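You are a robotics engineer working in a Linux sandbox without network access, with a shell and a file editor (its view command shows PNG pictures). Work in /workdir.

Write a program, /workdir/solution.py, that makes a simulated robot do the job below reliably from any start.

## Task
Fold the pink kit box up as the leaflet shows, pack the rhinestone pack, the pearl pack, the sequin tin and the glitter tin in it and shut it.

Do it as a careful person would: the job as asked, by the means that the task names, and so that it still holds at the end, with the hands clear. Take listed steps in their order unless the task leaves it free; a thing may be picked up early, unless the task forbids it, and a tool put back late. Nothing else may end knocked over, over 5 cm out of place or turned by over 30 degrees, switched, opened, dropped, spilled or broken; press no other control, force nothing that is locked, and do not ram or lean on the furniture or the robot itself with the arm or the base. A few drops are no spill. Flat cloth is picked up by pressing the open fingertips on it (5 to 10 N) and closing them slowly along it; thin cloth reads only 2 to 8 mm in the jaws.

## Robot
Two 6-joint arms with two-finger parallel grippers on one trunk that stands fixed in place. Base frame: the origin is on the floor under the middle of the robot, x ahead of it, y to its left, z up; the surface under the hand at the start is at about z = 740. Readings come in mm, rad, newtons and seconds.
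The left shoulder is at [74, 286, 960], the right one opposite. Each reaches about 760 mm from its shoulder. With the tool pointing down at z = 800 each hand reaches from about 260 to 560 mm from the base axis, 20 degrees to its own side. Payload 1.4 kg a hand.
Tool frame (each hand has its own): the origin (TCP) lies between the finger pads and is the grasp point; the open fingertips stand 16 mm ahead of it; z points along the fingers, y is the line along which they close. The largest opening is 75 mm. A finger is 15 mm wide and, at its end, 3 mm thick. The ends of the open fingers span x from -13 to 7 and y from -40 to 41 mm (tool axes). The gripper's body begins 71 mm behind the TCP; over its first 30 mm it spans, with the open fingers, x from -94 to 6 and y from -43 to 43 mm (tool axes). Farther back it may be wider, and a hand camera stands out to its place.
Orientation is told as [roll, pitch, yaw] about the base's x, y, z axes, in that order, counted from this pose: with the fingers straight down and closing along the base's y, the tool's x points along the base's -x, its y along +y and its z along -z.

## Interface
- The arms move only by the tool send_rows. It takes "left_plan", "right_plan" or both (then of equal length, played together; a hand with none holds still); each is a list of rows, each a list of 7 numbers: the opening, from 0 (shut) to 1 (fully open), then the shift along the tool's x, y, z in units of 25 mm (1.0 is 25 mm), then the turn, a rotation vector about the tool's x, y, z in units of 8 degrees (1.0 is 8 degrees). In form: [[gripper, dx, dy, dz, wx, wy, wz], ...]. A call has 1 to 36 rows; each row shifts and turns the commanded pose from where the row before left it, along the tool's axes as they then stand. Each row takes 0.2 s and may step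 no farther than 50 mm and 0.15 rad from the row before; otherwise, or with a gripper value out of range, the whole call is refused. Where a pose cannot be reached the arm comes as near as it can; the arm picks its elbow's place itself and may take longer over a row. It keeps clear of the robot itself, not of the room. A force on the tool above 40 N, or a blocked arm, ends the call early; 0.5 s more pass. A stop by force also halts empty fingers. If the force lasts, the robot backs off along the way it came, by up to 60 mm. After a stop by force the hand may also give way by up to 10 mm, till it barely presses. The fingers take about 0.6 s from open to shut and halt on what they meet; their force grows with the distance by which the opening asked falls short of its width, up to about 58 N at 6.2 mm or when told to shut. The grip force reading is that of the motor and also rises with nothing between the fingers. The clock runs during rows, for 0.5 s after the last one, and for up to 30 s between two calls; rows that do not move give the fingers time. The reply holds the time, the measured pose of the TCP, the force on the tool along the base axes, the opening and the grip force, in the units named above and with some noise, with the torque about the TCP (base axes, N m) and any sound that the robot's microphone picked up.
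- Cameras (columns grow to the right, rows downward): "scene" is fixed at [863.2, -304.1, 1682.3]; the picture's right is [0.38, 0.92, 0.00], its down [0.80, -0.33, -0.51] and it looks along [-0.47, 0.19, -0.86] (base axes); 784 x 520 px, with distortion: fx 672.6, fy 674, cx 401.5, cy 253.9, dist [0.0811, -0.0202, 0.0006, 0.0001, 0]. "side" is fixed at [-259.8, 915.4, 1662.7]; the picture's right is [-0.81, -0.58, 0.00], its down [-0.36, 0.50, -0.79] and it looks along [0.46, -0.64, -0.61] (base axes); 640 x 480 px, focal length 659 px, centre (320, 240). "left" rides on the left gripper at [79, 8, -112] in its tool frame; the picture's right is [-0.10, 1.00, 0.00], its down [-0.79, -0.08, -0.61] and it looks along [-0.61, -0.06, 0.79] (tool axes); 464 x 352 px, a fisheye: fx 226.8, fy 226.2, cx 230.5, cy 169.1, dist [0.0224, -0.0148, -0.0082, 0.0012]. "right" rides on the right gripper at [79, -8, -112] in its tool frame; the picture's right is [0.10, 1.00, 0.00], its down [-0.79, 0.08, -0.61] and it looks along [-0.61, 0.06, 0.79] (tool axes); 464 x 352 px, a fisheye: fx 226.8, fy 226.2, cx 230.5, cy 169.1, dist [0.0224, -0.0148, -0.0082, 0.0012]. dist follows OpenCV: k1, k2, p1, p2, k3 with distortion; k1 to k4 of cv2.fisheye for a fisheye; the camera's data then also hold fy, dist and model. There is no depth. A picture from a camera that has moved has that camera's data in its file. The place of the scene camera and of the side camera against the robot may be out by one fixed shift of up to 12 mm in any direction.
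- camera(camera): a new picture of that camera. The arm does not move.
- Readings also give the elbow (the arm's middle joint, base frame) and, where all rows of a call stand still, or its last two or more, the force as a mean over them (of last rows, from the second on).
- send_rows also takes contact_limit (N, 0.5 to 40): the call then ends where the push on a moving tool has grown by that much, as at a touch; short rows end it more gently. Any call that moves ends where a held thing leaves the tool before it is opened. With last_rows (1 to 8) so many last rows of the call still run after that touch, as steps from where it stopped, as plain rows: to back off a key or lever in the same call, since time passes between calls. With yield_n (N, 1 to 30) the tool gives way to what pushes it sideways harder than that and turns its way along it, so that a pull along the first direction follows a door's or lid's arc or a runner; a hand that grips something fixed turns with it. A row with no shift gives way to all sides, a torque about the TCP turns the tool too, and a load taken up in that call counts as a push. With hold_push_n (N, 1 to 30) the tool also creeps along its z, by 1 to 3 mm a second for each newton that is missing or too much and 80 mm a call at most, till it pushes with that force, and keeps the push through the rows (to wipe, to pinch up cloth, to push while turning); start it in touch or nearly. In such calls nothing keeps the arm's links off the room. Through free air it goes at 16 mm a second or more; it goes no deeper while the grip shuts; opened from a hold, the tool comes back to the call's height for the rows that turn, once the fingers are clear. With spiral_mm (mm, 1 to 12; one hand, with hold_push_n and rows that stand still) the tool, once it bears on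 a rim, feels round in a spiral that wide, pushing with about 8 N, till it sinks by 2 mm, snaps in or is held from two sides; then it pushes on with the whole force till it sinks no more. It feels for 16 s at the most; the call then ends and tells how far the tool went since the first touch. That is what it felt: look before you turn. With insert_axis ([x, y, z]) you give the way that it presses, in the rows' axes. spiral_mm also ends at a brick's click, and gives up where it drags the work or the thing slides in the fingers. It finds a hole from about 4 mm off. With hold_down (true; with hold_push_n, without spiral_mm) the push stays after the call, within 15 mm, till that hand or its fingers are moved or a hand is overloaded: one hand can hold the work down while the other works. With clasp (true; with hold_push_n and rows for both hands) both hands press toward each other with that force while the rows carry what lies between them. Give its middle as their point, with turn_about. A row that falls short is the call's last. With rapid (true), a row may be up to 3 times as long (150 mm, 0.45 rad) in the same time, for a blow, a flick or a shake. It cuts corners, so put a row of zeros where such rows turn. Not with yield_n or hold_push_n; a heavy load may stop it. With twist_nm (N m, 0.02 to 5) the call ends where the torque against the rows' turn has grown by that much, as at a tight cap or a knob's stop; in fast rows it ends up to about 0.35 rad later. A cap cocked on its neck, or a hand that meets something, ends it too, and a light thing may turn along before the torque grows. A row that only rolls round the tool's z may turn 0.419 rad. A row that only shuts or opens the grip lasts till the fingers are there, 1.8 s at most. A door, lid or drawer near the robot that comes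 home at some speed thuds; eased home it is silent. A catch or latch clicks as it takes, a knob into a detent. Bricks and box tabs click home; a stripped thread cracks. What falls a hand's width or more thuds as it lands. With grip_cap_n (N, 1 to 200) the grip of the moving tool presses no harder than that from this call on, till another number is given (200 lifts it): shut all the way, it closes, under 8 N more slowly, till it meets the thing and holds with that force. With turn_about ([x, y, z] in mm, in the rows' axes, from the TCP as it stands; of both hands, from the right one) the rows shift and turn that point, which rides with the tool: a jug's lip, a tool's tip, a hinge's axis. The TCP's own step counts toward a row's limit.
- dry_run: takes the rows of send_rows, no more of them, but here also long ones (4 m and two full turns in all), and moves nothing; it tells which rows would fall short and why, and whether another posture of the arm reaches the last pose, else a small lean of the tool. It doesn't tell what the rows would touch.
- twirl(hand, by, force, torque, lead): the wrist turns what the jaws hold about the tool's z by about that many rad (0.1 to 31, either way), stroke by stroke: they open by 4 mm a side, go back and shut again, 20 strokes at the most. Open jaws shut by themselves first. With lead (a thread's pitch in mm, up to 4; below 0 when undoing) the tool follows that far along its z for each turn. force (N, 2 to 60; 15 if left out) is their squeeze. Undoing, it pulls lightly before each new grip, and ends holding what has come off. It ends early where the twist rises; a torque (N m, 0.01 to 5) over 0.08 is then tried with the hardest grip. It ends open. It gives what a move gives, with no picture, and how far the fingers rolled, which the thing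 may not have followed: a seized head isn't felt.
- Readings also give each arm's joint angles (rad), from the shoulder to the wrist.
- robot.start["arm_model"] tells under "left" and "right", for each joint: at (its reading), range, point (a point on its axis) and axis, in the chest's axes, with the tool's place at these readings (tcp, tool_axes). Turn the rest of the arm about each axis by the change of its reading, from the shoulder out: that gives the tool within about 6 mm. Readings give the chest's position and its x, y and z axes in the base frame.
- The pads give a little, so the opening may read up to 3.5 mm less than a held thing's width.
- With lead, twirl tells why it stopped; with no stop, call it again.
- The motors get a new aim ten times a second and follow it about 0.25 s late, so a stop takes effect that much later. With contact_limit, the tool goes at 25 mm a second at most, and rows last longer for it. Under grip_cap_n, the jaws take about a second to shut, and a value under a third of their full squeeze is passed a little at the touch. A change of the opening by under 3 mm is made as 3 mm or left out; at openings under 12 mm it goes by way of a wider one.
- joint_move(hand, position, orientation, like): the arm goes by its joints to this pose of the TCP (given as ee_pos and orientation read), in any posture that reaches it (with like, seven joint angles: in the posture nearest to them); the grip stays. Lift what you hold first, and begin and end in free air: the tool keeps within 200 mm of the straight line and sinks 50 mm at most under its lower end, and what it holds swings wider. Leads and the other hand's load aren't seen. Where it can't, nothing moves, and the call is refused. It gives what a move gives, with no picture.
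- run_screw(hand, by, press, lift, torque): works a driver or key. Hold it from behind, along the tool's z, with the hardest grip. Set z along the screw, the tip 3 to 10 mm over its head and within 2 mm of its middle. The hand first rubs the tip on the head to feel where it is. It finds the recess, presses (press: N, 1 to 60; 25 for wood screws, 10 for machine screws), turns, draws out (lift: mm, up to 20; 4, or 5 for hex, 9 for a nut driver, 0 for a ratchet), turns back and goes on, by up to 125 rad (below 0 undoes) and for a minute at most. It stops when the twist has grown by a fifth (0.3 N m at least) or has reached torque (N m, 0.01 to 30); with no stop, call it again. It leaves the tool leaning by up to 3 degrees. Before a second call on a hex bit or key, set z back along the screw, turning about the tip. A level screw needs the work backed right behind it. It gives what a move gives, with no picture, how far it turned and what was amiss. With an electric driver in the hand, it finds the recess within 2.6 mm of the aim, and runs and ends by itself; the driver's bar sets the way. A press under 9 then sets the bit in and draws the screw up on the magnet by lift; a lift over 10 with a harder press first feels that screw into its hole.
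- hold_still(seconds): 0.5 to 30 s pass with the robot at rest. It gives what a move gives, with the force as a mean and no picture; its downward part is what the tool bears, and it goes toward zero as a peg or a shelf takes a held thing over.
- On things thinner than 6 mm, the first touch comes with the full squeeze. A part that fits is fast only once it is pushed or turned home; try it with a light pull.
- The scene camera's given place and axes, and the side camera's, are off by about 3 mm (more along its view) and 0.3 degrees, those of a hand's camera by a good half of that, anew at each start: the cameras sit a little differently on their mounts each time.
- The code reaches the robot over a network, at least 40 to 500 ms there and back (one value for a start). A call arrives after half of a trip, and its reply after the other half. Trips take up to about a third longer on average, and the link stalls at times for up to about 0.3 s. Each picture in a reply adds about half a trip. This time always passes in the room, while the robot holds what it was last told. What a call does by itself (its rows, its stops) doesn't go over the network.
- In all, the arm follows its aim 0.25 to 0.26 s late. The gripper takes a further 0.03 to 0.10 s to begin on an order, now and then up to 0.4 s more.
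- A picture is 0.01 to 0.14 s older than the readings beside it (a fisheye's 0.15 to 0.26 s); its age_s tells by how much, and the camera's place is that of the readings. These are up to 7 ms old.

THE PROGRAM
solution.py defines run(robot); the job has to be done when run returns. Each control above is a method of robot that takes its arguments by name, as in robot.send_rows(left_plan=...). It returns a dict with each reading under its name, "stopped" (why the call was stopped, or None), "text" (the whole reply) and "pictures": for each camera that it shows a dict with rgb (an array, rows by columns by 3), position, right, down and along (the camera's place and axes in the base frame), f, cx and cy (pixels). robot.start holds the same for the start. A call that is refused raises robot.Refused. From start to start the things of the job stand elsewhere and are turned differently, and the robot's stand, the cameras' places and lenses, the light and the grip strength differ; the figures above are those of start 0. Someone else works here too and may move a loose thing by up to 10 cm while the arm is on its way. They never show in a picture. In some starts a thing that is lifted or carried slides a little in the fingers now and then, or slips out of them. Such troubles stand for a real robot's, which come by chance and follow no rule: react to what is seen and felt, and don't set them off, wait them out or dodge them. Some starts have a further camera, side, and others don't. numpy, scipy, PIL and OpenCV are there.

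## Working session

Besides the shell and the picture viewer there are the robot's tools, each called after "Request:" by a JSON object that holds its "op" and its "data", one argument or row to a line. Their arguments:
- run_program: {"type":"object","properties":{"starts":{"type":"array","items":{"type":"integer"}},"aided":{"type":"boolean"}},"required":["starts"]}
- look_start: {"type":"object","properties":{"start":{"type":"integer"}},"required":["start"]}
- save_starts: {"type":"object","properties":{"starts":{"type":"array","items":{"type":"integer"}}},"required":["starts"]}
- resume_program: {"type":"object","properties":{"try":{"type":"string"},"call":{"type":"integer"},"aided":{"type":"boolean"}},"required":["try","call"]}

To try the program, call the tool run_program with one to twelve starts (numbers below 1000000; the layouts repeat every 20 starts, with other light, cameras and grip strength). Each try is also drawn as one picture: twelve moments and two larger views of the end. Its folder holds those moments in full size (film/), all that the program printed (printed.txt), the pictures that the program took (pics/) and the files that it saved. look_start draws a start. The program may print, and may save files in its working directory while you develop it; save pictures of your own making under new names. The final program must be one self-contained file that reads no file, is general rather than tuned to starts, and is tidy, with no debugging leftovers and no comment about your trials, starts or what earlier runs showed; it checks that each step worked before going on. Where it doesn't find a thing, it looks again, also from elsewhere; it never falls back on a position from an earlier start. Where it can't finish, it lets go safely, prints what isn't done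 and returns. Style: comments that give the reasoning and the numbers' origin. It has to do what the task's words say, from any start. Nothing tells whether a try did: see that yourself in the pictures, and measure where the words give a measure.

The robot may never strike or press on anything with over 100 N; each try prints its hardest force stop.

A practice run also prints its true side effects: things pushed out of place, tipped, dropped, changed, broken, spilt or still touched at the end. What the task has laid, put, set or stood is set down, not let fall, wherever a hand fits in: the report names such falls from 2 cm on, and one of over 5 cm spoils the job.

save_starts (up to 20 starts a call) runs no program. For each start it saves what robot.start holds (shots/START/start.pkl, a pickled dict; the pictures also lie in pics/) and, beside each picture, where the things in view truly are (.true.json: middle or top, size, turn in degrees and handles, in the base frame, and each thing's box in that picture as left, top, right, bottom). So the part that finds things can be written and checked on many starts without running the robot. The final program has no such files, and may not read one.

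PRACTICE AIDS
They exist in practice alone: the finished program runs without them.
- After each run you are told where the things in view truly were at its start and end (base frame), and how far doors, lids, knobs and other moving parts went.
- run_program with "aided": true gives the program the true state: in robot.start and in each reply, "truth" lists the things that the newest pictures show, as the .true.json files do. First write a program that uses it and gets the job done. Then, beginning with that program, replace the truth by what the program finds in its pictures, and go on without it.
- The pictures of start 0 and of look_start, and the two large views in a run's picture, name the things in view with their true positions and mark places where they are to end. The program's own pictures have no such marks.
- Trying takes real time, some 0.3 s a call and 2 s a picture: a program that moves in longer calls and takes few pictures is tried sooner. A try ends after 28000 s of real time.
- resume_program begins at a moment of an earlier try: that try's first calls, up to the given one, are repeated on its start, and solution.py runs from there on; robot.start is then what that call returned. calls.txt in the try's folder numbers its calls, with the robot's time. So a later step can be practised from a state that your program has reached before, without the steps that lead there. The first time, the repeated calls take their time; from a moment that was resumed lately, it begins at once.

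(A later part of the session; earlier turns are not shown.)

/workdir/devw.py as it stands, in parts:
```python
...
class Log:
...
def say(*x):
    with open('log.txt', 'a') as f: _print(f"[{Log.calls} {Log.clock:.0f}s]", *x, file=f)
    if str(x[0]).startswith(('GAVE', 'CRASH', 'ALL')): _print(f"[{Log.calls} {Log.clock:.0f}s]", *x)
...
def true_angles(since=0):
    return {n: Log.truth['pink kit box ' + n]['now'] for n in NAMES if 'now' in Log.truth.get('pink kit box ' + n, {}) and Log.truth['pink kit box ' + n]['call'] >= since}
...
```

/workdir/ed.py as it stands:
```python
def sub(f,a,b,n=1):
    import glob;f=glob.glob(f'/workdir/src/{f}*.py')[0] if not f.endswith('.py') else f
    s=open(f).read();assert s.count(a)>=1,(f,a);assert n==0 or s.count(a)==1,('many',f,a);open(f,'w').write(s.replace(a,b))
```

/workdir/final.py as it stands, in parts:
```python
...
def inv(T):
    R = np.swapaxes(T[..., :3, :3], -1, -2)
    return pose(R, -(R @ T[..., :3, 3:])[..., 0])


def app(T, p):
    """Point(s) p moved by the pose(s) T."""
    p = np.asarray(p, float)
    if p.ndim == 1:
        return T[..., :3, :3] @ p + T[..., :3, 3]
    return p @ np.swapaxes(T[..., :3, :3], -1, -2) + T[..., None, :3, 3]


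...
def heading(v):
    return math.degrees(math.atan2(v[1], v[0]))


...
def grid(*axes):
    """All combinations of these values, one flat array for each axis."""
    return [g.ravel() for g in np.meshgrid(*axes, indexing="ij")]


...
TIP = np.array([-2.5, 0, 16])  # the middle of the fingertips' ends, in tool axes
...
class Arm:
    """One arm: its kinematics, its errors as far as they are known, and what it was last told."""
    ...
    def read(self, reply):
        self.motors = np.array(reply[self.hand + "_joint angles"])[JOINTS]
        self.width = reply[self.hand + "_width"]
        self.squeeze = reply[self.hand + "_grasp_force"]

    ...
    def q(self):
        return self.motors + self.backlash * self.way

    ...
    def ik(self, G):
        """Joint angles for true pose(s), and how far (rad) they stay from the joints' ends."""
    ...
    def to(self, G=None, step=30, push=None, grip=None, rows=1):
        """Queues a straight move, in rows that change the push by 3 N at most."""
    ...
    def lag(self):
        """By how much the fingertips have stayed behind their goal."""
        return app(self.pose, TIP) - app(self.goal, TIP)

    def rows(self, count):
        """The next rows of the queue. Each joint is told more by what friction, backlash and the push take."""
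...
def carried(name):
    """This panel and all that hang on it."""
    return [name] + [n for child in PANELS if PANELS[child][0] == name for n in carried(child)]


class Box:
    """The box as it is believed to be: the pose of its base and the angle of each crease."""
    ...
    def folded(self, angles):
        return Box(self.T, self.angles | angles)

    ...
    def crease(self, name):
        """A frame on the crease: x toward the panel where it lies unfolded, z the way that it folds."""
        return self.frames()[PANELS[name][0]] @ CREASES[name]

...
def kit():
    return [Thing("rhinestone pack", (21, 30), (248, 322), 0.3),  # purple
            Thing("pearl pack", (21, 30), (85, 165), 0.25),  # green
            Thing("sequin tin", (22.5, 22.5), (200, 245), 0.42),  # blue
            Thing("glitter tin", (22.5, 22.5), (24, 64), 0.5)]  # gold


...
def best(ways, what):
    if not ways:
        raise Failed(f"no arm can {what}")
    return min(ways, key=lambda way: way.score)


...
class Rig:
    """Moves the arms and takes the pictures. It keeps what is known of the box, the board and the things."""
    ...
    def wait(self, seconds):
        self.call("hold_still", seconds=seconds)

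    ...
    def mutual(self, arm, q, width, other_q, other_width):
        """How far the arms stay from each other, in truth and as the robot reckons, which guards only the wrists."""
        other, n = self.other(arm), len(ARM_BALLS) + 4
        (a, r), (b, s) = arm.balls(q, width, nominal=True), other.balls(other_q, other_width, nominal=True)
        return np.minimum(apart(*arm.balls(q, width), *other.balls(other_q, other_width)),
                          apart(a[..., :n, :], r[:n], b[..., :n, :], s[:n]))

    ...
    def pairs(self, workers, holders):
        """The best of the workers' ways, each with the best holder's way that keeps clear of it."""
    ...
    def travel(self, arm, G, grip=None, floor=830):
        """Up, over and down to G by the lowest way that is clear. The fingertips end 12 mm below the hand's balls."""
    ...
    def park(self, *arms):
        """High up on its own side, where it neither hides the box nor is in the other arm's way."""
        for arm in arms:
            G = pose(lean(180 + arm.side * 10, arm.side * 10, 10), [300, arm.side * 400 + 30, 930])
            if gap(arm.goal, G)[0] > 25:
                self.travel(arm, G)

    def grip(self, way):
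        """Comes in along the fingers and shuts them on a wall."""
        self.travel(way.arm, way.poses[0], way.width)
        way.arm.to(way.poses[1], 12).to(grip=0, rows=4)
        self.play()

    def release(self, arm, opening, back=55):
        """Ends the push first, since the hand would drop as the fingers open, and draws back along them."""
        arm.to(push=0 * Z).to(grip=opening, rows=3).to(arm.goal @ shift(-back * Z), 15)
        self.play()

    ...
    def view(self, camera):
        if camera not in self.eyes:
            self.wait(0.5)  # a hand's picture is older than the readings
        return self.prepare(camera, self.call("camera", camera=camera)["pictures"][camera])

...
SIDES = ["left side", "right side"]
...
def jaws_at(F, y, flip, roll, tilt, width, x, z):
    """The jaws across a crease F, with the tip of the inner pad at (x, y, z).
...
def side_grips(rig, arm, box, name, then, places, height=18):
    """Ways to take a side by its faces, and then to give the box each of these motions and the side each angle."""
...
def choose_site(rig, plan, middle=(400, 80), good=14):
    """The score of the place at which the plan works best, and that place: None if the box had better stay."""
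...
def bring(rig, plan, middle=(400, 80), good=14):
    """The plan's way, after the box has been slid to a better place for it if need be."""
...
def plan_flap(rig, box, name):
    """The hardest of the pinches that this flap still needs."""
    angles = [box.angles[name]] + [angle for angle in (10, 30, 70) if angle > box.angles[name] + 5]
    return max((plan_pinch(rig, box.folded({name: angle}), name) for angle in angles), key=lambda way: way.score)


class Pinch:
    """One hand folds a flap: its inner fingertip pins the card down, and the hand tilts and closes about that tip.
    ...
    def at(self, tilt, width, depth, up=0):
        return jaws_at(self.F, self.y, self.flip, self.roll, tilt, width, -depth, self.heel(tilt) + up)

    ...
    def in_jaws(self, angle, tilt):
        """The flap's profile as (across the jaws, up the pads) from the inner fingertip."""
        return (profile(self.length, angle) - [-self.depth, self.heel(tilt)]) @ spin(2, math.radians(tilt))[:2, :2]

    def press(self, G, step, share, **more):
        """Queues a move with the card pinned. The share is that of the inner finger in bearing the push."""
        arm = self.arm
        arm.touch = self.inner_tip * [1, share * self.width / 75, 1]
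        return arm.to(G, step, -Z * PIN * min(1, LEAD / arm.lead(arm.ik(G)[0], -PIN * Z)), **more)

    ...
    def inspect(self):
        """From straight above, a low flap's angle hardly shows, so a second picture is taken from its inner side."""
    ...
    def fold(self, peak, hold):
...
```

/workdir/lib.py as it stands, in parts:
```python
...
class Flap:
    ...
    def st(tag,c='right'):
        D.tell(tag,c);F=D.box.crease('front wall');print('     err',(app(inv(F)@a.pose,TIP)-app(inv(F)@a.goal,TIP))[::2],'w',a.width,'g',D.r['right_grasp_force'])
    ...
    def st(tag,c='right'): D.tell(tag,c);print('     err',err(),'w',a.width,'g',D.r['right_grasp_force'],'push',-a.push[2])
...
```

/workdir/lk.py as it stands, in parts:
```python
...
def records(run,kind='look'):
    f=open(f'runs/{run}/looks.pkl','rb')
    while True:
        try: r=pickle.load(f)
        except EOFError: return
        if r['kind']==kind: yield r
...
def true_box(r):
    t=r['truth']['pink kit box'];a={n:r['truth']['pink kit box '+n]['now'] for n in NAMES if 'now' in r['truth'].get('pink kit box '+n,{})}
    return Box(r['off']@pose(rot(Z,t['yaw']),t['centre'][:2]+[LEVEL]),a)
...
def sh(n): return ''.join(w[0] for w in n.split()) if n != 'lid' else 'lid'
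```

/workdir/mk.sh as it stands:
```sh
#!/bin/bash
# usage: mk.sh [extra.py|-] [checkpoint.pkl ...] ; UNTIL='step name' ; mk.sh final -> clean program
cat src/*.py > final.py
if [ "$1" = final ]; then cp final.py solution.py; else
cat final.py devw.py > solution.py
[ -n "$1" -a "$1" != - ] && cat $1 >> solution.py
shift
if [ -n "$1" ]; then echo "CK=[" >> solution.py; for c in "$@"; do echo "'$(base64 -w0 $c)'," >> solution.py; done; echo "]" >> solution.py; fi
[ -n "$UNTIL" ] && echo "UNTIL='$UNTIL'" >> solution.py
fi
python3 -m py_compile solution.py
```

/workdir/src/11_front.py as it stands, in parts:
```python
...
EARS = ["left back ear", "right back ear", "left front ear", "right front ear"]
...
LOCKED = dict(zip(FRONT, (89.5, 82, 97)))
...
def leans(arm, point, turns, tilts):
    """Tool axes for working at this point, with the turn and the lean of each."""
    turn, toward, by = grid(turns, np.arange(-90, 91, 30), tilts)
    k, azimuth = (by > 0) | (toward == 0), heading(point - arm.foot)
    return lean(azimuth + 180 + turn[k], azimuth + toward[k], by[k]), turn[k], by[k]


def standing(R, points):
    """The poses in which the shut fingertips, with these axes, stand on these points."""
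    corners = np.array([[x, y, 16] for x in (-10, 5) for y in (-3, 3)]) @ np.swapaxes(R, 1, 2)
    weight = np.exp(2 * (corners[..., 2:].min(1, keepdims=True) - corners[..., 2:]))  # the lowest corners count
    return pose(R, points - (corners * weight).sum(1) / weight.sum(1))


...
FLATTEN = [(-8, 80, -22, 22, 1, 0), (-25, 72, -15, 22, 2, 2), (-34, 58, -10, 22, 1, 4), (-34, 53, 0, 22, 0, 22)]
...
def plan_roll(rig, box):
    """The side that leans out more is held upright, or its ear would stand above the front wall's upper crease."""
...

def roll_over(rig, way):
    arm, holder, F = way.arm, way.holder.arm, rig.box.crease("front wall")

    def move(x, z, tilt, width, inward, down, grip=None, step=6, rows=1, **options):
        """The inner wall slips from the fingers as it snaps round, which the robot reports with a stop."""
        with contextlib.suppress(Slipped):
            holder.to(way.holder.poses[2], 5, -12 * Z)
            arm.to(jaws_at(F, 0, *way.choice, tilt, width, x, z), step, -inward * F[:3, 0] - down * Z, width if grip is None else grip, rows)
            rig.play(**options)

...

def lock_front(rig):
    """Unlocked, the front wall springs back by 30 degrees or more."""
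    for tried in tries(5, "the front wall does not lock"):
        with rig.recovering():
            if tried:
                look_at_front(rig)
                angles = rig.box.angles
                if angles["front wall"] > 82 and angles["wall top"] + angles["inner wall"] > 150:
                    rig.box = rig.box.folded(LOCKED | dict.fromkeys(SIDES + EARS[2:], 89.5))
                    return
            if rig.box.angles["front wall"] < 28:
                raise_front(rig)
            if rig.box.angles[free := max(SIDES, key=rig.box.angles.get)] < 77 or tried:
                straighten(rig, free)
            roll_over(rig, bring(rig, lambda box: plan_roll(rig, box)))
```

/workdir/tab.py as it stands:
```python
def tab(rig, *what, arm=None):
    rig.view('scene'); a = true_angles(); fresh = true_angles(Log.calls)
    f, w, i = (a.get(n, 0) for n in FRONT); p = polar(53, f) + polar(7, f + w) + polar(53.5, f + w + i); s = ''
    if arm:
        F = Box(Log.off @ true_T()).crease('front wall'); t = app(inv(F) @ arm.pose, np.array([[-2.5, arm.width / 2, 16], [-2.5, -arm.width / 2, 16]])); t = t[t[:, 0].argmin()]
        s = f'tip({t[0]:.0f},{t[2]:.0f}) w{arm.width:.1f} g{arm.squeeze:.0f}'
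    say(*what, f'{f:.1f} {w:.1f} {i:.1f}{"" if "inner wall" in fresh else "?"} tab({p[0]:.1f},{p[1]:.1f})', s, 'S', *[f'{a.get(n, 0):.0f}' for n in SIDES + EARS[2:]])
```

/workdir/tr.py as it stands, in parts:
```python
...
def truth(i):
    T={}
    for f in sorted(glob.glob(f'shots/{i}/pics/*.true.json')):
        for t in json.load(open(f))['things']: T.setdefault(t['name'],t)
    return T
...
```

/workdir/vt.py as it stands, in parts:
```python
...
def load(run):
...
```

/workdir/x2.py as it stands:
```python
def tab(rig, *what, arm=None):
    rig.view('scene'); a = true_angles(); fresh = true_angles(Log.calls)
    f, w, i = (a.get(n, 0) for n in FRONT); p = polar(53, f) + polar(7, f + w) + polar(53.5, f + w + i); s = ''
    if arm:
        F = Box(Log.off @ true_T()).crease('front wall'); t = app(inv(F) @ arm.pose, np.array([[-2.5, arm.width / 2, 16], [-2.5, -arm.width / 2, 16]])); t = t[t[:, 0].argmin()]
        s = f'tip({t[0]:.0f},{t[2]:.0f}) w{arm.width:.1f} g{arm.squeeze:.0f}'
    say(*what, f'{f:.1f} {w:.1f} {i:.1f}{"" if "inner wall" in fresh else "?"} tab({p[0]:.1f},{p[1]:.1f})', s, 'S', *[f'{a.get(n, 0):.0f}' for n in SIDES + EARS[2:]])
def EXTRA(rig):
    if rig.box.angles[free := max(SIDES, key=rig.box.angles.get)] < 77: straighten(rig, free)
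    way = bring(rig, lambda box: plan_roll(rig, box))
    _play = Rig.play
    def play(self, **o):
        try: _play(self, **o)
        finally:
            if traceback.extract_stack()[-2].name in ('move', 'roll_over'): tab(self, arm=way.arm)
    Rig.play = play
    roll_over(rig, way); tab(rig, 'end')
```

```bash
cd /workdir && python3 - <<'E'
from ed import sub
sub('11','''FLATTEN = [(-8, 80, -22, 22, 1, 0), (-25, 72, -15, 22, 2, 2), (-34, 58, -10, 22, 1, 4), (-34, 53, 0, 22, 0, 22)]
ROLL_OVER = [(-34, 53, -18, 22, 1, 4), (-34, 53, -12, 60, 1, 4), (-32, 42, -5, 55, 1, 6),
''','''ROLL_OVER = [(-8, 80, -22, 65, 1, 0), (-25, 72, -15, 65, 2, 2), (-34, 56, -10, 65, 2, 4), (-32, 42, -5, 55, 1, 6),
''')
sub('11','''for step in FLATTEN + ROLL_OVER] + [''','''for step in ROLL_OVER] + [''')
sub('11','''    for step in FLATTEN:
        move(*step, rows=4)
    rig.wait(4)
''','')
E
cat > p1.py <<'E'
exec(open('lk.py').read())
import pickle
def restore(c):
    rig = Rig.__new__(Rig); rig.arms = rig.left, rig.right = Arm.__new__(Arm), Arm.__new__(Arm); rig.things = kit(); rig.clicks=0
    for o, d in zip(list(rig.arms) + rig.things, c['arms'] + c['things']): o.__dict__.update(d)
    rig.box = Box(*c['box']); rig.board = c['board']; rig.eyes = c['eyes']; return rig
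def plan_press(rig, box, way, y=0):
    arm, helper = way.arm, way.holder.arm
    F = box.crease("front wall")
    G = jaws_at(F, y, *way.choice, 0, 0, -3.5, 22)[None]
    held = way._replace(score=0, poses=G, q=arm.ik(G)[0], width=10)
    points = app(box.T, [(u, -82, 56) for u in (-68, -55, -42, 42, 55, 68)])
    R, turn, by = leans(helper, points.mean(0), np.arange(-120, 121, 30), [0, 12, 24, 36, 48])
    i, j = grid(np.arange(len(R)), np.arange(len(points)))
    G = np.stack([standing(R[i], points[j] + z * Z) for z in (40, 10, 0)], 1)
    ways = rig.ways(helper, G, (0.15 * by + (by / 20) ** 2 + 0.01 * abs(turn))[i], 0, [box], [by[i], turn[i], j], push=25)
    return rig.pairs([held], ways)
if __name__=='__main__':
  for f in ['050_start31/ck_452','050_start26/ck_544','050_start33/ck_448','049_start1/ck_522','050_start24/ck_475']:
    rig=restore(pickle.load(open(f'runs/{f}.pkl','rb')))
    site=choose_site(rig,lambda b:plan_roll(rig,b))[1]
    if site is not None: rig.box=Box(site,rig.box.angles)
    way=plan_roll(rig,rig.box);box=rig.box.folded(LOCKED|dict.fromkeys(SIDES+EARS[2:],89.5))
    for y in (0,-30,30):
        p=plan_press(rig,box,way,y)
        print(f,way.arm.hand,way.choice,y,[(round(x.score),x.holder.choice,rig.mutual(x.arm,x.q[0],10,x.holder.q[-1],0).round()) for x in p])
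E
python3 p1.py 2>&1 | sed 's/np.[a-z0-9]*//g'
```

```text
050_start31/ck_452 right [(-1), (0)] 0 []
050_start31/ck_452 right [(-1), (0)] -30 [(105, [(24), (-30), (0)], (1.0))]
050_start31/ck_452 right [(-1), (0)] 30 [(68, [(24), (-60), (2)], (5.0))]
050_start26/ck_544 right [(-1), (10)] 0 []
050_start26/ck_544 right [(-1), (10)] -30 [(65, [(24), (0), (5)], (5.0))]
050_start26/ck_544 right [(-1), (10)] 30 []
050_start33/ck_448 right [(-1), (10)] 0 []
050_start33/ck_448 right [(-1), (10)] -30 []
050_start33/ck_448 right [(-1), (10)] 30 []
049_start1/ck_522 right [(-1), (0)] 0 []
049_start1/ck_522 right [(-1), (0)] -30 []
049_start1/ck_522 right [(-1), (0)] 30 []
050_start24/ck_475 right [(-1), (20)] 0 [(104, [(24), (60), (5)], (1.0))]
050_start24/ck_475 right [(-1), (20)] -30 [(9, [(24), (30), (5)], (20.0))]
050_start24/ck_475 right [(-1), (20)] 30 []
```

```bash
cd /workdir; cat > p2.py <<'E'
exec(open('p1.py').read().split("if __name__")[0])
for f in ['050_start31/ck_452','050_start26/ck_544','050_start33/ck_448','049_start1/ck_522','050_start24/ck_475']:
    rig=restore(pickle.load(open(f'runs/{f}.pkl','rb')))
    for side in SIDES:
        b0=rig.box.folded({s:76 if s==side else 83 for s in SIDES}); keep=rig.box; rig.box=b0
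        sc,site=choose_site(rig,lambda b:plan_roll(rig,b))
        box=b0 if site is None else Box(site,b0.angles)
        try: way=plan_roll(rig,box)
        except Failed: print(f,side,'none'); rig.box=keep; continue
        box=box.folded(LOCKED|dict.fromkeys(SIDES+EARS[2:],88));other=SIDES[1-SIDES.index(side)]
        p=rig.pairs([way._replace(q=way.q[-4:-1],score=0,width=14)],side_grips(rig,way.holder.arm,box,other,[(np.eye(4),91)],[45,30,60,0]))
        print(f,side,box.T[:2,3].round(),round(heading(box.T[:3,0])),way.arm.hand,round(way.score),'swap',[round(x.score) for x in p]); rig.box=keep
E
python3 p2.py 2>&1 | sed 's/np.[a-z0-9]*//g'
```

```text
050_start31/ck_452 left side [370.  70.] 1 right 2 swap [7]
050_start31/ck_452 right side [354.  73.] 0 right 12 swap [2]
050_start26/ck_544 left side [400. 151.] 8 right 6 swap [3]
050_start26/ck_544 right side [400. 151.] 8 right 8 swap [2]
050_start33/ck_448 left side [383. 153.] 6 right 6 swap [3]
050_start33/ck_448 right side [383. 153.] 6 right 7 swap [2]
049_start1/ck_522 left side [408. 133.] -1 right 7 swap [5]
049_start1/ck_522 right side [363. 134.] -1 right 12 swap [2]
050_start24/ck_475 left side [401.  81.] 32 right 11 swap [3]
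050_start24/ck_475 right side [401.  81.] 32 right 11 swap [3]
```

```bash
cd /workdir && python3 - <<'E'
import pickle
R=pickle.load(open('runs/049_start1/rows.pkl','rb'))
print([(c,round(A[0]['g']),round(A[1]['g'])) for c,ctl,st,t,A in R if 548<=c<=563])
print([(c,st[1],round(A[0]['g']),round(A[1]['g'])) for c,ctl,st,t,A in R if c>563 and max(A[0]['g'],A[1]['g'])>30][:12])
E
python3 - <<'E'
import re
s=open('/workdir/src/11_front.py').read()
a=s.index('def roll_over(rig, way):'); b=s.index('def lock_front(rig):')
s=s[:a]+'''class Roll:
    """One hand rolls the inner wall over the ears and takes its tabs into the slots, while the other holds a side."""

    def __init__(self, rig):
        self.rig, self.way = rig, bring(rig, lambda box: plan_roll(rig, box))
        self.arm, self.holder, self.F = self.way.arm, self.way.holder, rig.box.crease("front wall")

    def hold(self):
        self.rig.grip(self.holder)
        self.holder.arm.to(self.holder.poses[2], 5).to(push=-12 * Z)
        self.rig.play()

    def move(self, x, z, tilt, width, inward, down, step=6, rows=1, **options):
        """The inner wall slips from the fingers as it snaps round, which the robot reports with a stop."""
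        with contextlib.suppress(Slipped):
            self.holder.arm.to(self.holder.poses[2], 5, -12 * Z)
            self.arm.to(jaws_at(self.F, 0, *self.way.choice, tilt, width, x, z), step, -inward * self.F[:3, 0] - down * Z, width, rows)
            self.rig.play(**options)

    def over(self):
        rig, arm, more = self.rig, self.arm, 0
        rig.park(arm)
        self.hold()
        rig.travel(arm, self.way.poses[0], 0)
        for G in self.way.poses[1:6]:
            arm.to(G, 8)
        for x, z, tilt, width, inward, down in ROLL_OVER:
            self.move(x, z, tilt, width, inward, down + more, rows=4)
            while arm.lag()[2] > 6 and down + more < 20:
                more += 3
                self.move(x, z, tilt, width, inward, down + more)
        self.move(-3.5, 6, 0, 0, 0, 3, step=3, rows=3)
        rig.wait(2)
        rig.box = rig.box.folded(LOCKED | dict.fromkeys(SIDES + EARS[2:], 89))

    def change_sides(self):
        """The ear of a side that leans out props the wall's top up. The jaws keep the side that was held in place meanwhile."""
        rig, name = self.rig, SIDES[self.holder.choice[0] == SIDES[0]]
        grips = side_grips(rig, self.holder.arm, rig.box, name, [(np.eye(4), 91)], [45, 30, 60])
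        way = best(rig.pairs([self.way._replace(q=self.way.q[-4:-1])], grips), f"hold the {name}")
        rig.release(self.holder.arm, self.holder.width)
        self.holder = way.holder
        self.hold()

    def seat(self):
        """The tabs stand just above their slots. A light grip that slides down both walls takes them in, each with a click."""
        rig, arm = self.rig, self.arm
        for tried, squeeze in enumerate((7, 7, 10, 10, 14, 14, 14)):
            if rig.clicks >= 2:
                break
            self.move(-10.5, 14, 0, 14, 0, 0, rows=3)
            self.move(-10.5, 38, 0, 14, 0, 0)
            self.move(-3.5, 38, 0, 0, 0, 0, rows=8, grip_cap_n=squeeze)
            if tried > 1:
                self.change_sides()
            self.move(-3.5, 22, 0, 0, 0, min(29, 5 + 1.2 * arm.squeeze), step=3)  # two pads at friction 0.6
            rig.wait(1)
            arm.to(push=0 * Z)
        arm.to(grip=30, rows=3)
        rig.play(grip_cap_n=200)
        rig.release(arm, 30, 60)
        rig.release(self.holder.arm, self.holder.width)


'''+s[b:]
s=s.replace('''            roll_over(rig, bring(rig, lambda box: plan_roll(rig, box)))
''','''            roll = Roll(rig)
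            roll.over()
            roll.seat()
''')
open('/workdir/src/11_front.py','w').write(s)
E
cd /workdir; cat tab.py > x2.py; cat >> x2.py <<'E'
def EXTRA(rig):
    roll = Roll(rig)
    _play = Rig.play
    def play(self, **o):
        try: _play(self, **o)
        finally:
            if traceback.extract_stack()[-2].name in ('move', 'hold'): tab(self, traceback.extract_stack()[-2].name[0], arm=roll.arm)
    Rig.play = play
    roll.over(); roll.seat(); tab(rig, 'end')
E
./mk.sh x2.py runs/050_start31/ck_452.pkl runs/050_start26/ck_544.pkl runs/050_start33/ck_448.pkl runs/049_start1/ck_522.pkl
```

```text
[(548, 53, 29), (549, 53, 28), (550, 53, 0), (551, 53, 0), (552, 14, 21), (553, 14, 21), (554, 14, 21), (555, 13, 0), (556, 13, 0), (557, 14, 16), (558, 14, 18), (559, 13, 17), (560, 14, 0), (561, 14, 0), (562, 0, 0), (563, 0, 0)]
[(975, 'grip', 53, 0), (976, 'drag', 53, 0), (984, 'grip', 0, 53), (985, 'bring_lid_over', 0, 53), (986, 'travel', 39, 53), (987, 'bring_lid_over', 39, 53), (988, 'bring_lid_over', 39, 0), (989, 'view', 39, 0), (993, 'bring_lid_over', 39, 3), (994, 'bring_lid_over', 39, 4), (996, 'bring_lid_over', 0, 41), (997, 'tuck', 0, 40)]
```

Request:
{"op": "resume_program", "data": {
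  "try": "050_start33",
  "call": 448,
  "aided": true
}}

```text
start 33: the program ran to its end; ended at 1136 s after 120 calls; force stops 0; side effects: none; picture: runs/055_start33/film.png
truly, at the start (base frame, mm): pink kit box middle [482.0, 85.0, 750.0], turned -1.0 degrees; rhinestone pack middle [495.0, -371.0, 754.0], turned 96.0 degrees; pink kit box inside top [482.0, 87.0, 752.0], turned -1.0 degrees; pearl pack middle [601.0, -332.0, 758.0], turned -74.0 degrees; sequin tin middle [356.0, -104.0, 758.0], turned -71.0 degrees; glitter tin middle [622.0, -206.0, 758.0], turned 113.0 degrees; pink kit box left side middle [374.0, 87.0, 750.0], turned to -0.0 degrees (shut 90.0, open 0.0); pink kit box left front ear middle [372.0, -25.0, 750.0], turned to -0.0 degrees (shut 90.0, open 0.0); pink kit box left back ear middle [376.0, 200.0, 750.0], turned to 0.0 degrees (shut 90.0, open 0.0); teal project board middle [482.0, 87.0, 744.0], turned -91.0 degrees; pink kit box front wall middle [480.0, -28.0, 750.0], turned to -0.0 degrees (shut 90.0, open 0.0); pink kit box wall top middle [479.0, -58.0, 750.0], turned to -0.0 degrees (shut 90.0, open 0.0); pink kit box inner wall middle [478.0, -87.0, 750.0], turned to 0.0 degrees (shut 90.0, open 0.0); pink kit box back wall middle [484.0, 198.0, 750.0], turned to -0.0 degrees (shut 90.0, open 0.0); pink kit box left lid wing middle [389.0, 312.0, 750.0], turned to 0.0 degrees (shut 90.0, open 0.0); pink kit box right side middle [590.0, 83.0, 750.0], turned to -0.0 degrees (shut 90.0, open 0.0)
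truly, at the end (base frame, mm): pink kit box middle [381.0, 150.0, 750.0], turned 6.0 degrees; rhinestone pack middle [495.0, -371.0, 754.0], turned 96.0 degrees; pink kit box inside top [381.0, 151.0, 752.0], turned 6.0 degrees; pearl pack middle [601.0, -332.0, 758.0], turned -74.0 degrees; sequin tin middle [356.0, -104.0, 758.0], turned -71.0 degrees; glitter tin middle [622.0, -206.0, 758.0], turned 113.0 degrees; pink kit box inner wall middle [391.0, 55.0, 809.0], turned to 71.7 degrees (shut 90.0, open 0.0); pink kit box wall top middle [393.0, 31.0, 796.0], turned to 34.9 degrees (shut 90.0, open 0.0); pink kit box left back ear middle [316.0, 226.0, 781.0], turned to 91.8 degrees (shut 90.0, open 0.0); pink kit box front wall middle [392.0, 47.0, 772.0], turned to 52.0 degrees (shut 90.0, open 0.0); pink kit box left front ear middle [333.0, 61.0, 781.0], turned to 89.5 degrees (shut 90.0, open 0.0); pink kit box left side middle [296.0, 141.0, 777.0], turned to 80.9 degrees (shut 90.0, open 0.0); pink kit box right front ear middle [444.0, 72.0, 780.0], turned to 88.7 degrees (shut 90.0, open 0.0); pink kit box back wall middle [369.0, 262.0, 750.0], turned to 0.0 degrees (shut 90.0, open 0.0); pink kit box right side middle [465.0, 158.0, 777.0], turned to 84.1 degrees (shut 90.0, open 0.0); teal project board middle [482.0, 87.0, 744.0], turned -91.0 degrees
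truly, parts that move: pink kit box left side turns from 90 (shut) to 0 (open) degrees: -0 at the start, -0 to 91.7 on the way, 80.9 at the end; pink kit box left front ear turns from 90 (shut) to 0 (open) degrees: -0 at the start, -0 to 97.1 on the way, 89.5 at the end; pink kit box left back ear turns from 90 (shut) to 0 (open) degrees: 0 at the start, 0 to 92.1 on the way, 91.8 at the end; pink kit box front wall turns from 90 (shut) to 0 (open) degrees: -0 at the start, -0 to 91.2 on the way, 52 at the end; pink kit box wall top turns from 90 (shut) to 0 (open) degrees: -0 at the start, -0 to 62.1 on the way, 34.9 at the end; pink kit box inner wall turns from 90 (shut) to 0 (open) degrees: 0 at the start, 0 to 122.6 on the way, 71.7 at the end; pink kit box back wall turns from 90 (shut) to 0 (open) degrees: -0 at the start, -1.8 to 3 on the way, 0 at the end; pink kit box left lid wing turns from 90 (shut) to 0 (open) degrees: 0 at the start, 0 to 0 on the way, 0 at the end
```

```bash
cd /workdir; cut -d']' -f2- $(ls -d runs/*_start33 | tail -1)/log.txt | cut -c1-90
```

```text
  plan __init__: r 7 -1 10 right side
 h 49.6 2.2 13.8? tab(60.8,94.6) tip(428,161) w0.0 g41 S 81 88 95 97
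 m 90.7 7.4 21.3 tab(-27.9,106.5) tip(-12,86) w64.9 g0 S 81 88 95 98
 m 91.0 19.9 33.4 tab(-46.9,90.8) tip(-24,77) w64.7 g0 S 81 88 95 105
 m 91.2 44.0 37.4 tab(-59.1,64.8) tip(-30,63) w64.7 g0 S 81 88 97 109
 m 91.1 44.0 55.5 tab(-58.6,48.1) tip(-30,54) w55.0 g0 S 82 88 96 110
 m 91.0 38.6 73.2 tab(-54.7,37.7) tip(-29,49) w55.0 g0 S 83 88 94 106
 m 90.6 35.3 98.7 tab(-42.8,21.1) tip(-34,30) w36.2 g1 S 84 88 92 96
 m 89.1 42.9 109.2 tab(-29.6,11.3) tip(-28,16) w30.2 g5 S 86 88 90 90
 STOP stopped in row 4 (right hand): the held thing left the tool; the commanded pose is n
 m 90.4 45.6 122.5 tab(-16.1,5.4) tip(-18,2) w18.1 g5 S 87 88 90 90
 m 90.5 56.8 122.5 tab(-6.5,3.3) tip(-7,2) w8.4 g50 S 88 88 90 90
 m 90.4 52.4 121.1 tab(-11.6,4.0) tip(-13,9) w13.9 g1 S 88 90 90 90
 m 90.3 49.6 121.1 tab(-14.0,4.7) tip(-13,26) w14.0 g2 S 88 92 90 90
 m 90.5 54.5 121.6 tab(-9.4,3.6) tip(-10,28) w10.4 g6 S 88 92 90 90
 m 90.5 58.6 120.8 tab(-6.6,3.1) tip(-7,11) w8.6 g23 S 88 91 90 90
 m 90.3 55.3 119.1 tab(-11.0,3.7) tip(-11,12) w12.8 g1 S 88 89 90 90
 m 90.3 53.4 119.8 tab(-12.0,4.0) tip(-12,29) w12.9 g2 S 88 92 90 90
 m 90.5 56.2 121.1 tab(-8.4,3.4) tip(-8,29) w9.9 g8 S 88 92 90 90
 LAG [-6.  3. -7.] [ -5.  -1. -20.] play<move<seat 
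 m 90.5 59.0 120.3 tab(-6.7,3.1) tip(-7,4) w9.3 g5 S 88 91 90 90
 m 90.3 57.5 118.6 tab(-9.6,3.3) tip(-11,4) w12.7 g0 S 88 89 90 90
 m 90.3 53.9 120.2 tab(-11.2,3.8) tip(-12,26) w12.8 g1 S 88 92 90 90
 m 90.5 56.9 120.9 tab(-7.9,3.3) tip(-10,27) w9.9 g9 S 88 92 90 90
 h 90.5 59.8 119.7 tab(-6.5,3.0) tip(-11,34) w8.7 g31 S 88 92 90 90
 LAG [-3.  5. -9.] [-13. -13. -13.] play<move<seat 
 m 90.5 60.4 119.1 tab(-6.6,2.9) tip(-5,10) w8.7 g32 S 88 92 90 90
 m 90.2 56.2 118.4 tab(-10.9,3.6) tip(-11,13) w13.0 g2 S 88 88 90 90
 m 90.2 56.0 118.7 tab(-10.8,3.6) tip(-14,33) w13.1 g3 S 88 88 90 90
 STOP stopped in row 1 (right hand): the held thing left the tool; the commanded pose is n
 m 90.4 56.7 119.4 tab(-9.5,3.4) tip(-12,32) w11.7 g3 S 88 88 90 90
 h 90.3 56.5 119.2 tab(-9.9,3.5) tip(-13,32) w11.8 g4 S 88 88 90 90
 LAG [-15.   9. -19.] [ -9.  -2. -12.] play<move<seat 
 m 90.5 60.1 119.4 tab(-6.6,2.9) tip(-7,12) w9.2 g8 S 88 88 90 90
 LAG [-16.   9. -19.] [-5.  1. -3.] play<move<seat 
 m 90.3 53.3 120.6 tab(-11.3,3.9) tip(-11,12) w13.2 g3 S 88 89 90 90
 LAG [-15.   9. -19.] [ -4.   2. -12.] play<move<seat 
 m 90.3 52.4 120.4 tab(-12.3,4.1) tip(-12,27) w13.1 g2 S 88 92 90 90
 LAG [-15.   9. -19.] [ -4.   1. -12.] play<move<seat 
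 m 90.5 57.3 121.9 tab(-6.7,3.2) tip(-8,27) w9.0 g30 S 88 92 90 90
 h 90.5 59.3 120.2 tab(-6.5,3.0) tip(-9,33) w8.5 g27 S 88 92 90 90
 m 90.5 60.8 118.7 tab(-6.6,2.9) tip(-2,10) w8.6 g28 S 89 92 90 90
 m 90.1 56.5 117.5 tab(-11.4,3.6) tip(-10,19) w12.9 g2 S 91 91 90 90
 m 90.1 55.4 117.6 tab(-12.3,3.9) tip(-13,28) w12.9 g1 S 92 90 90 90
 m 90.5 57.0 122.0 tab(-6.8,3.3) tip(-9,30) w8.8 g26 S 92 90 90 90
 h 90.5 59.2 120.2 tab(-6.6,3.0) tip(-9,34) w8.6 g24 S 92 90 90 90
 LAG [-16.   7. -18.] [-12.  -3. -10.] play<move<seat 
 m 90.5 60.3 119.3 tab(-6.5,2.9) tip(-4,13) w8.6 g24 S 92 90 90 90
 LAG [-16.   8. -18.] [-7.  3.  4.] play<move<seat 
 m 90.0 55.0 116.8 tab(-13.4,4.1) tip(-12,19) w13.8 g1 S 91 89 90 90
 LAG [-16.   8. -18.] [-7.  3. -9.] play<move<seat 
 m 89.9 54.0 116.9 tab(-14.1,4.3) tip(-12,30) w13.9 g1 S 88 92 90 90
 LAG [-16.   8. -18.] [-6.  2. -9.] play<move<seat 
 m 90.5 56.9 121.2 tab(-7.7,3.3) tip(-8,31) w9.2 g13 S 88 92 90 90
 h 90.5 59.7 119.7 tab(-6.6,3.0) tip(-9,33) w8.9 g12 S 88 92 90 90
 m 90.4 61.8 117.8 tab(-6.6,2.8) tip(-6,15) w9.1 g12 S 90 92 90 90
 end 52.0 34.9 71.7 tab(-16.8,68.3)  S 81 84 90 89
```

```bash
cd /workdir; grep -h "MARK the inner" runs/049*/log.txt runs/050*/log.txt | cut -c1-110; cat > rf.py <<'E'
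"""rf.py run...: raise_front rows in the front crease frame"""
exec(open('lk.py').read())
for run in sys.argv[1:]:
    R=pickle.load(open(f'runs/{run}/rows.pkl','rb'));rows=[]
    for r in R:
        if r[2][1]=='raise_front': rows.append(r)
        elif rows and 'look_at_front' in r[2]: break
    L=[l for l in records(run) if l['call']<rows[0][0]][-1];b=true_box(L);F=b.crease('front wall');s=''
    for c,ctl,st,t,A in rows:
        a,h=A[1],A[0]
        p=app(inv(F)@a['pose'],TIP);g=app(inv(F)@a['goal'],TIP);hl=inv(F)[:3,:3]@(app(h['pose'],TIP)-app(h['goal'],TIP))
        if abs(p[1])<60: s+=f"{c}:({p[0]:.0f},{p[2]:.0f})/({g[0]:.0f},{g[2]:.0f}) F{F[:3,0]@a['f']:.0f},{a['f'][2]:.0f} h{hl[0]:.0f},{hl[2]:.0f} | "
    print(run,' '.join(f'{sh(n)}{b.angles.get(n,0):.0f}' for n in SIDES+EARS[2:]),s)
E
python3 rf.py 049_start1 049_start3 049_start10 050_start24 050_start26 050_start31 050_start33; grep -h "plan raise_front" runs/049*/log.txt runs/050*/log.txt | cut -c1-80 | head -12
```

```text
[499 1043s] MARK the inner wall true: fw35 ls83 lfe92 lbe96 rs76 rfe94 rbe95
[522 1180s] MARK the inner wall true: fw45 wt7 ls81 lfe92 lbe96 rs73 rfe91 rbe95
[498 1040s] MARK the inner wall true: fw44 ls83 lfe92 lbe94 rs77 rfe94 rbe96
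[583 1509s] MARK the inner wall true: fw42 wt12 iw6 ls74 lfe94 lbe97 rs86 rfe93 rbe93
[475 1158s] MARK the inner wall true: fw51 wt8 iw4 ls82 lfe96 lbe98 rs77 rfe92 rbe90
[544 1418s] MARK the inner wall true: fw50 wt9 ls84 lfe93 lbe101 rs76 rfe95 rbe97
[452 992s] MARK the inner wall true: fw50 wt10 iw3 ls83 lfe95 lbe94 rs77 rfe95 rbe94
[448 943s] MARK the inner wall true: fw50 wt2 iw14 ls81 lfe95 lbe92 rs77 rfe97 rbe89
049_start1 ls74 rs73 lfe92 rfe92 490:(94,28)/(95,26) F2,2 h-1,1 | 491:(64,25)/(55,32) F4,1 h-12,-2 | 492:(27,41)/(22,42) F5,1 h-12,-3 | 493:(9,48)/(4,46) F6,1 h-11,-2 | 494:(9,47)/(4,46) F6,2 h-11,-3 | 495:(135,72)/(135,75) F-1,-2 h-11,-3 | 
049_start3 ls74 rs79 lfe94 rfe93 535:(479,164)/(478,164) F-0,1 h-2,-6 | 537:(94,25)/(95,26) F2,0 h-2,-5 | 538:(65,21)/(55,32) F6,1 h-16,-7 | 539:(32,34)/(22,42) F7,1 h-16,-7 | 540:(14,43)/(4,46) F5,1 h-17,-7 | 541:(14,43)/(4,46) F5,2 h-17,-7 | 542:(135,71)/(135,75) F-2,-2 h-17,-7 | 
049_start10 ls75 rs77 lfe92 rfe94 468:(96,25)/(95,26) F1,-1 h-2,-4 | 469:(62,27)/(55,32) F3,-2 h-13,-7 | 470:(27,43)/(22,42) F3,-0 h-13,-7 | 471:(8,47)/(4,46) F3,0 h-12,-7 | 472:(8,47)/(4,46) F4,1 h-12,-7 | 473:(135,72)/(135,75) F-1,-4 h-11,-7 | 
050_start24 ls75 rs77 lfe96 rfe92 463:(97,24)/(97,28) F4,-2 h-4,-2 | 464:(98,22)/(97,28) F3,-2 h1,-4 | 465:(31,43)/(24,44) F5,0 h-1,-4 | 466:(2,44)/(-3,48) F4,-2 h-1,-4 | 467:(2,44)/(-3,48) F4,-2 h-2,-4 | 468:(138,78)/(137,77) F-2,0 h-1,-4 | 
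050_start26 ls77 rs76 lfe93 rfe95 532:(96,27)/(95,26) F-0,-2 h-1,-1 | 533:(98,25)/(95,26) F1,-1 h6,-4 | 534:(25,45)/(22,42) F3,-2 h3,-4 | 535:(-1,51)/(-4,46) F4,2 h2,-4 | 536:(-1,51)/(-4,46) F5,1 h3,-4 | 537:(137,75)/(135,75) F-1,-1 h2,-4 | 
050_start31 ls76 rs77 lfe95 rfe95 440:(94,26)/(95,26) F2,-1 h-2,-1 | 441:(95,24)/(95,26) F2,-2 h3,-2 | 442:(23,40)/(22,42) F3,-2 h2,-2 | 443:(2,44)/(-4,46) F6,1 h2,-3 | 444:(1,45)/(-4,46) F7,1 h2,-2 | 445:(134,75)/(135,75) F-0,-2 h2,-2 | 
050_start33 ls73 rs77 lfe95 rfe98 436:(94,24)/(95,26) F1,2 h-5,-3 | 437:(95,23)/(95,26) F3,1 h0,-9 | 438:(41,40)/(22,42) F12,3 h-7,-10 | 439:(-18,59)/(-11,46) F6,4 h-12,-5 | 440:(-18,59)/(-11,46) F6,4 h-12,-4 | 441:(135,74)/(135,75) F-1,-2 h-13,-4 | 
[481 991s]  plan raise_front: r 0 -1 0 left side
[484 1052s]  plan raise_front: r 0 -1 0 left side
[503 1116s]  plan raise_front: r 0 -1 0 left side
[462 934s]  plan raise_front: r 0 -1 0 left side
[480 988s]  plan raise_front: r 0 -1 0 left side
[531 1336s]  plan raise_front: r 0 -1 0 right side
[549 1394s]  plan raise_front: r 1 -1 0 right side
[566 1451s]  plan raise_front: r 0 -1 0 right side
[458 1106s]  plan raise_front: r 8 -1 20 left side
[526 1356s]  plan raise_front: r 0 -1 0 left side
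[622 1610s]  plan raise_front: r 0 -1 0 left side
[639 1668s]  plan raise_front: r 0 -1 0 left side
```

```bash
cd /workdir && ls runs/050_start33/ck*; cat tab.py > x3.py; cat >> x3.py <<'E'
def EXTRA(rig):
    for name, r in (('left side', 31), ('right side', 38)):
        bring(rig, lambda box: plan_flap(rig, box, name), good=30)
        Pinch(rig, name).inspect(); p = Pinch(rig, name)
        def more(peak, p=p):
            _bo(p, peak); arm = rig.left if p.arm is rig.left else rig.right
            def show(*w):
                rig.view('scene'); a = true_angles(); t = Log.truth['pink kit box']
                say(*w, *[f'{sh(n)}{a.get(n, 0):.1f}' for n in carried(name) + ['front wall', 'back wall']], 'tilt', t['tilt'], t['centre'], arm.lag().round(), f'w{arm.width:.0f}/{p.width:.0f} g{arm.squeeze:.0f} t{p.tilt:.0f}', np.round(Log.rows[-1][4][arm.side < 0]['f']))
            show('146')
            for angle, share in ((146, -0.3), (150, -1), (155, -1), (160, -1)):
                tilt = min(p.top, heading(p.in_jaws(angle, 0)[r])); flap = p.in_jaws(angle, tilt)
                p.angle, p.tilt, p.width = angle, tilt, flap[flap[:, 1] > -0.5, 0].max()
                p.press(p.at(tilt, p.width, p.depth), 20, share, grip=p.width, rows=3); rig.play(); show(angle, share)
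        _bo = Pinch.bend_over; p.bend_over = more
        p.fold(146, 9)
        Pinch(rig, name).inspect()
E
./mk.sh x3.py runs/050_start33/ck_360.pkl
```

```text
runs/050_start33/ck_120.pkl
runs/050_start33/ck_371.pkl
runs/050_start33/ck_430.pkl
runs/050_start33/ck_448.pkl
runs/050_start33/ck_682.pklbase64: runs/050_start33/ck_360.pkl: No such file or directory
```

```bash
cd /workdir && ./mk.sh x3.py runs/050_start33/ck_371.pkl
```

```text
(no output)
```

Request:
{"op": "resume_program", "data": {
  "try": "050_start33",
  "call": 371,
  "aided": true
}}

```text
start 33: the program ran to its end; ended at 744 s after 54 calls; force stops 1, the hardest at 40 N; side effects: none; picture: runs/056_start33/film.png
truly, at the start (base frame, mm): pink kit box middle [482.0, 85.0, 750.0], turned -1.0 degrees; rhinestone pack middle [495.0, -371.0, 754.0], turned 96.0 degrees; pink kit box inside top [482.0, 87.0, 752.0], turned -1.0 degrees; pearl pack middle [601.0, -332.0, 758.0], turned -74.0 degrees; sequin tin middle [356.0, -104.0, 758.0], turned -71.0 degrees; glitter tin middle [622.0, -206.0, 758.0], turned 113.0 degrees; pink kit box left side middle [374.0, 87.0, 750.0], turned to -0.0 degrees (shut 90.0, open 0.0); pink kit box left front ear middle [372.0, -25.0, 750.0], turned to -0.0 degrees (shut 90.0, open 0.0); pink kit box left back ear middle [376.0, 200.0, 750.0], turned to 0.0 degrees (shut 90.0, open 0.0); teal project board middle [482.0, 87.0, 744.0], turned -91.0 degrees; pink kit box front wall middle [480.0, -28.0, 750.0], turned to -0.0 degrees (shut 90.0, open 0.0); pink kit box wall top middle [479.0, -58.0, 750.0], turned to -0.0 degrees (shut 90.0, open 0.0); pink kit box inner wall middle [478.0, -87.0, 750.0], turned to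 0.0 degrees (shut 90.0, open 0.0); pink kit box back wall middle [484.0, 198.0, 750.0], turned to -0.0 degrees (shut 90.0, open 0.0); pink kit box left lid wing middle [389.0, 312.0, 750.0], turned to 0.0 degrees (shut 90.0, open 0.0); pink kit box right side middle [590.0, 83.0, 750.0], turned to -0.0 degrees (shut 90.0, open 0.0)
truly, at the end (base frame, mm): pink kit box middle [373.0, 135.0, 750.0], turned 1.0 degrees; rhinestone pack middle [495.0, -371.0, 754.0], turned 96.0 degrees; pink kit box inside top [373.0, 137.0, 752.0], turned 1.0 degrees; pearl pack middle [601.0, -332.0, 758.0], turned -74.0 degrees; sequin tin middle [356.0, -104.0, 758.0], turned -71.0 degrees; glitter tin middle [622.0, -206.0, 758.0], turned 113.0 degrees; pink kit box right side middle [457.0, 136.0, 777.0], turned to 84.3 degrees (shut 90.0, open 0.0); teal project board middle [482.0, 87.0, 744.0], turned -91.0 degrees; pink kit box right back ear middle [456.0, 249.0, 777.0], turned to -0.3 degrees (shut 90.0, open 0.0); pink kit box right front ear middle [459.0, 24.0, 777.0], turned to -0.3 degrees (shut 90.0, open 0.0); pink kit box back wall middle [372.0, 249.0, 750.0], turned to 0.0 degrees (shut 90.0, open 0.0); pink kit box front wall middle [374.0, 22.0, 751.0], turned to 0.1 degrees (shut 90.0, open 0.0); pink kit box left side middle [291.0, 134.0, 777.0], turned to 88.2 degrees (shut 90.0, open 0.0); pink kit box wall top middle [375.0, -8.0, 751.0], turned to -0.0 degrees (shut 90.0, open 0.0); pink kit box inner wall middle [375.0, -37.0, 751.0], turned to 0.0 degrees (shut 90.0, open 0.0); pink kit box left back ear middle [283.0, 246.0, 777.0], turned to -12.2 degrees (shut 90.0, open 0.0)
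truly, parts that move: pink kit box left side turns from 90 (shut) to 0 (open) degrees: -0 at the start, -0 to 148.6 on the way, 88.2 at the end; pink kit box left front ear turns from 90 (shut) to 0 (open) degrees: -0 at the start, -28.7 to -0 on the way, -11.9 at the end; pink kit box left back ear turns from 90 (shut) to 0 (open) degrees: 0 at the start, -29.2 to 0.1 on the way, -12.2 at the end; pink kit box front wall turns from 90 (shut) to 0 (open) degrees: -0 at the start, -0 to 0.3 on the way, 0.1 at the end; pink kit box wall top turns from 90 (shut) to 0 (open) degrees: -0 at the start, -0 to -0 on the way, -0 at the end; pink kit box inner wall turns from 90 (shut) to 0 (open) degrees: 0 at the start, 0 to 0 on the way, 0 at the end; pink kit box back wall turns from 90 (shut) to 0 (open) degrees: -0 at the start, -0.5 to 0.3 on the way, 0 at the end; pink kit box left lid wing turns from 90 (shut) to 0 (open) degrees: 0 at the start, 0 to 0.1 on the way, 0 at the end
```

```bash
cd /workdir; cut -d']' -f2- $(ls -d runs/*_start33 | tail -1)/log.txt | cut -c1-190
```

```text
  plan EXTRA: l 1 -55 -1 0 32
 L42 inspect (378,143,1) e(-0,-0,-1) ls=78/80
 146 ls139.2 lfe-9.1 lbe-9.1 fw0.1 bw0.2 tilt 0 [379.0, 137.0, 750.0] [-5.  2. -6.] w34/33 g4 t32 [-5. -1. 20.]
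 146 -0.3 ls139.5 lfe-9.9 lbe-9.9 fw0.1 bw0.2 tilt 0 [379.0, 137.0, 750.0] [-4.  2. -5.] w34/33 g3 t32 [-6. -0. 20.]
 150 -1 ls142.2 lfe-16.1 lbe-16.0 fw0.1 bw0.2 tilt 0 [379.0, 137.0, 750.0] [-5.  3. -5.] w31/31 g4 t31 [-1. -0. 16.]
 155 -1 ls145.0 lfe-18.6 lbe-18.8 fw0.1 bw0.2 tilt 0 [379.0, 137.0, 750.0] [-6.  3. -4.] w29/28 g5 t28 [ 2.  0. 17.]
 160 -1 ls146.2 lfe-21.8 lbe-22.0 fw0.1 bw0.2 tilt 0 [379.0, 136.0, 750.0] [-7.  3. -2.] w27/26 g4 t25 [ 2.  1. 19.]
  pinch ls l y-55 f-1 r0 t32: 78>160 g 0,4,3,4,5,4,4
 L43 inspect (378,143,1) e(-0,0,0) ls=72/88 (lfe 0/-12) (lbe 0/-12)
  plan EXTRA: l 0 0 1 0 32
 L44 inspect (378,143,1) e(-1,0,0) rs=84/84 (ls 72/88) (lfe 0/-12) (lbe 0/-12)
 146 rs139.5 rfe-9.7 rbe-9.7 fw0.0 bw0.1 tilt 0 [379.0, 136.0, 750.0] [-0. -2. -6.] w36/35 g3 t31 [-0.  1. 17.]
 146 -0.3 rs139.5 rfe-10.5 rbe-10.5 fw0.0 bw0.1 tilt 0 [379.0, 136.0, 750.0] [-2. -1. -8.] w36/34 g3 t32 [ 6. -0. 14.]
 STOP stopped in row 3 (left hand): the arm was blocked (hand on something outside); the commanded pose is now the measured one @ more<fold<fold_<EXTRA
  pinch rs l y0 f1 r0 t32: 84>150 g 0,3,3,1,1,0
 L45 inspect (372,142,1) e(-1,0,-0) rs=84/84 (ls 72/88) (lfe 0/-12) (lbe 0/-12)
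```

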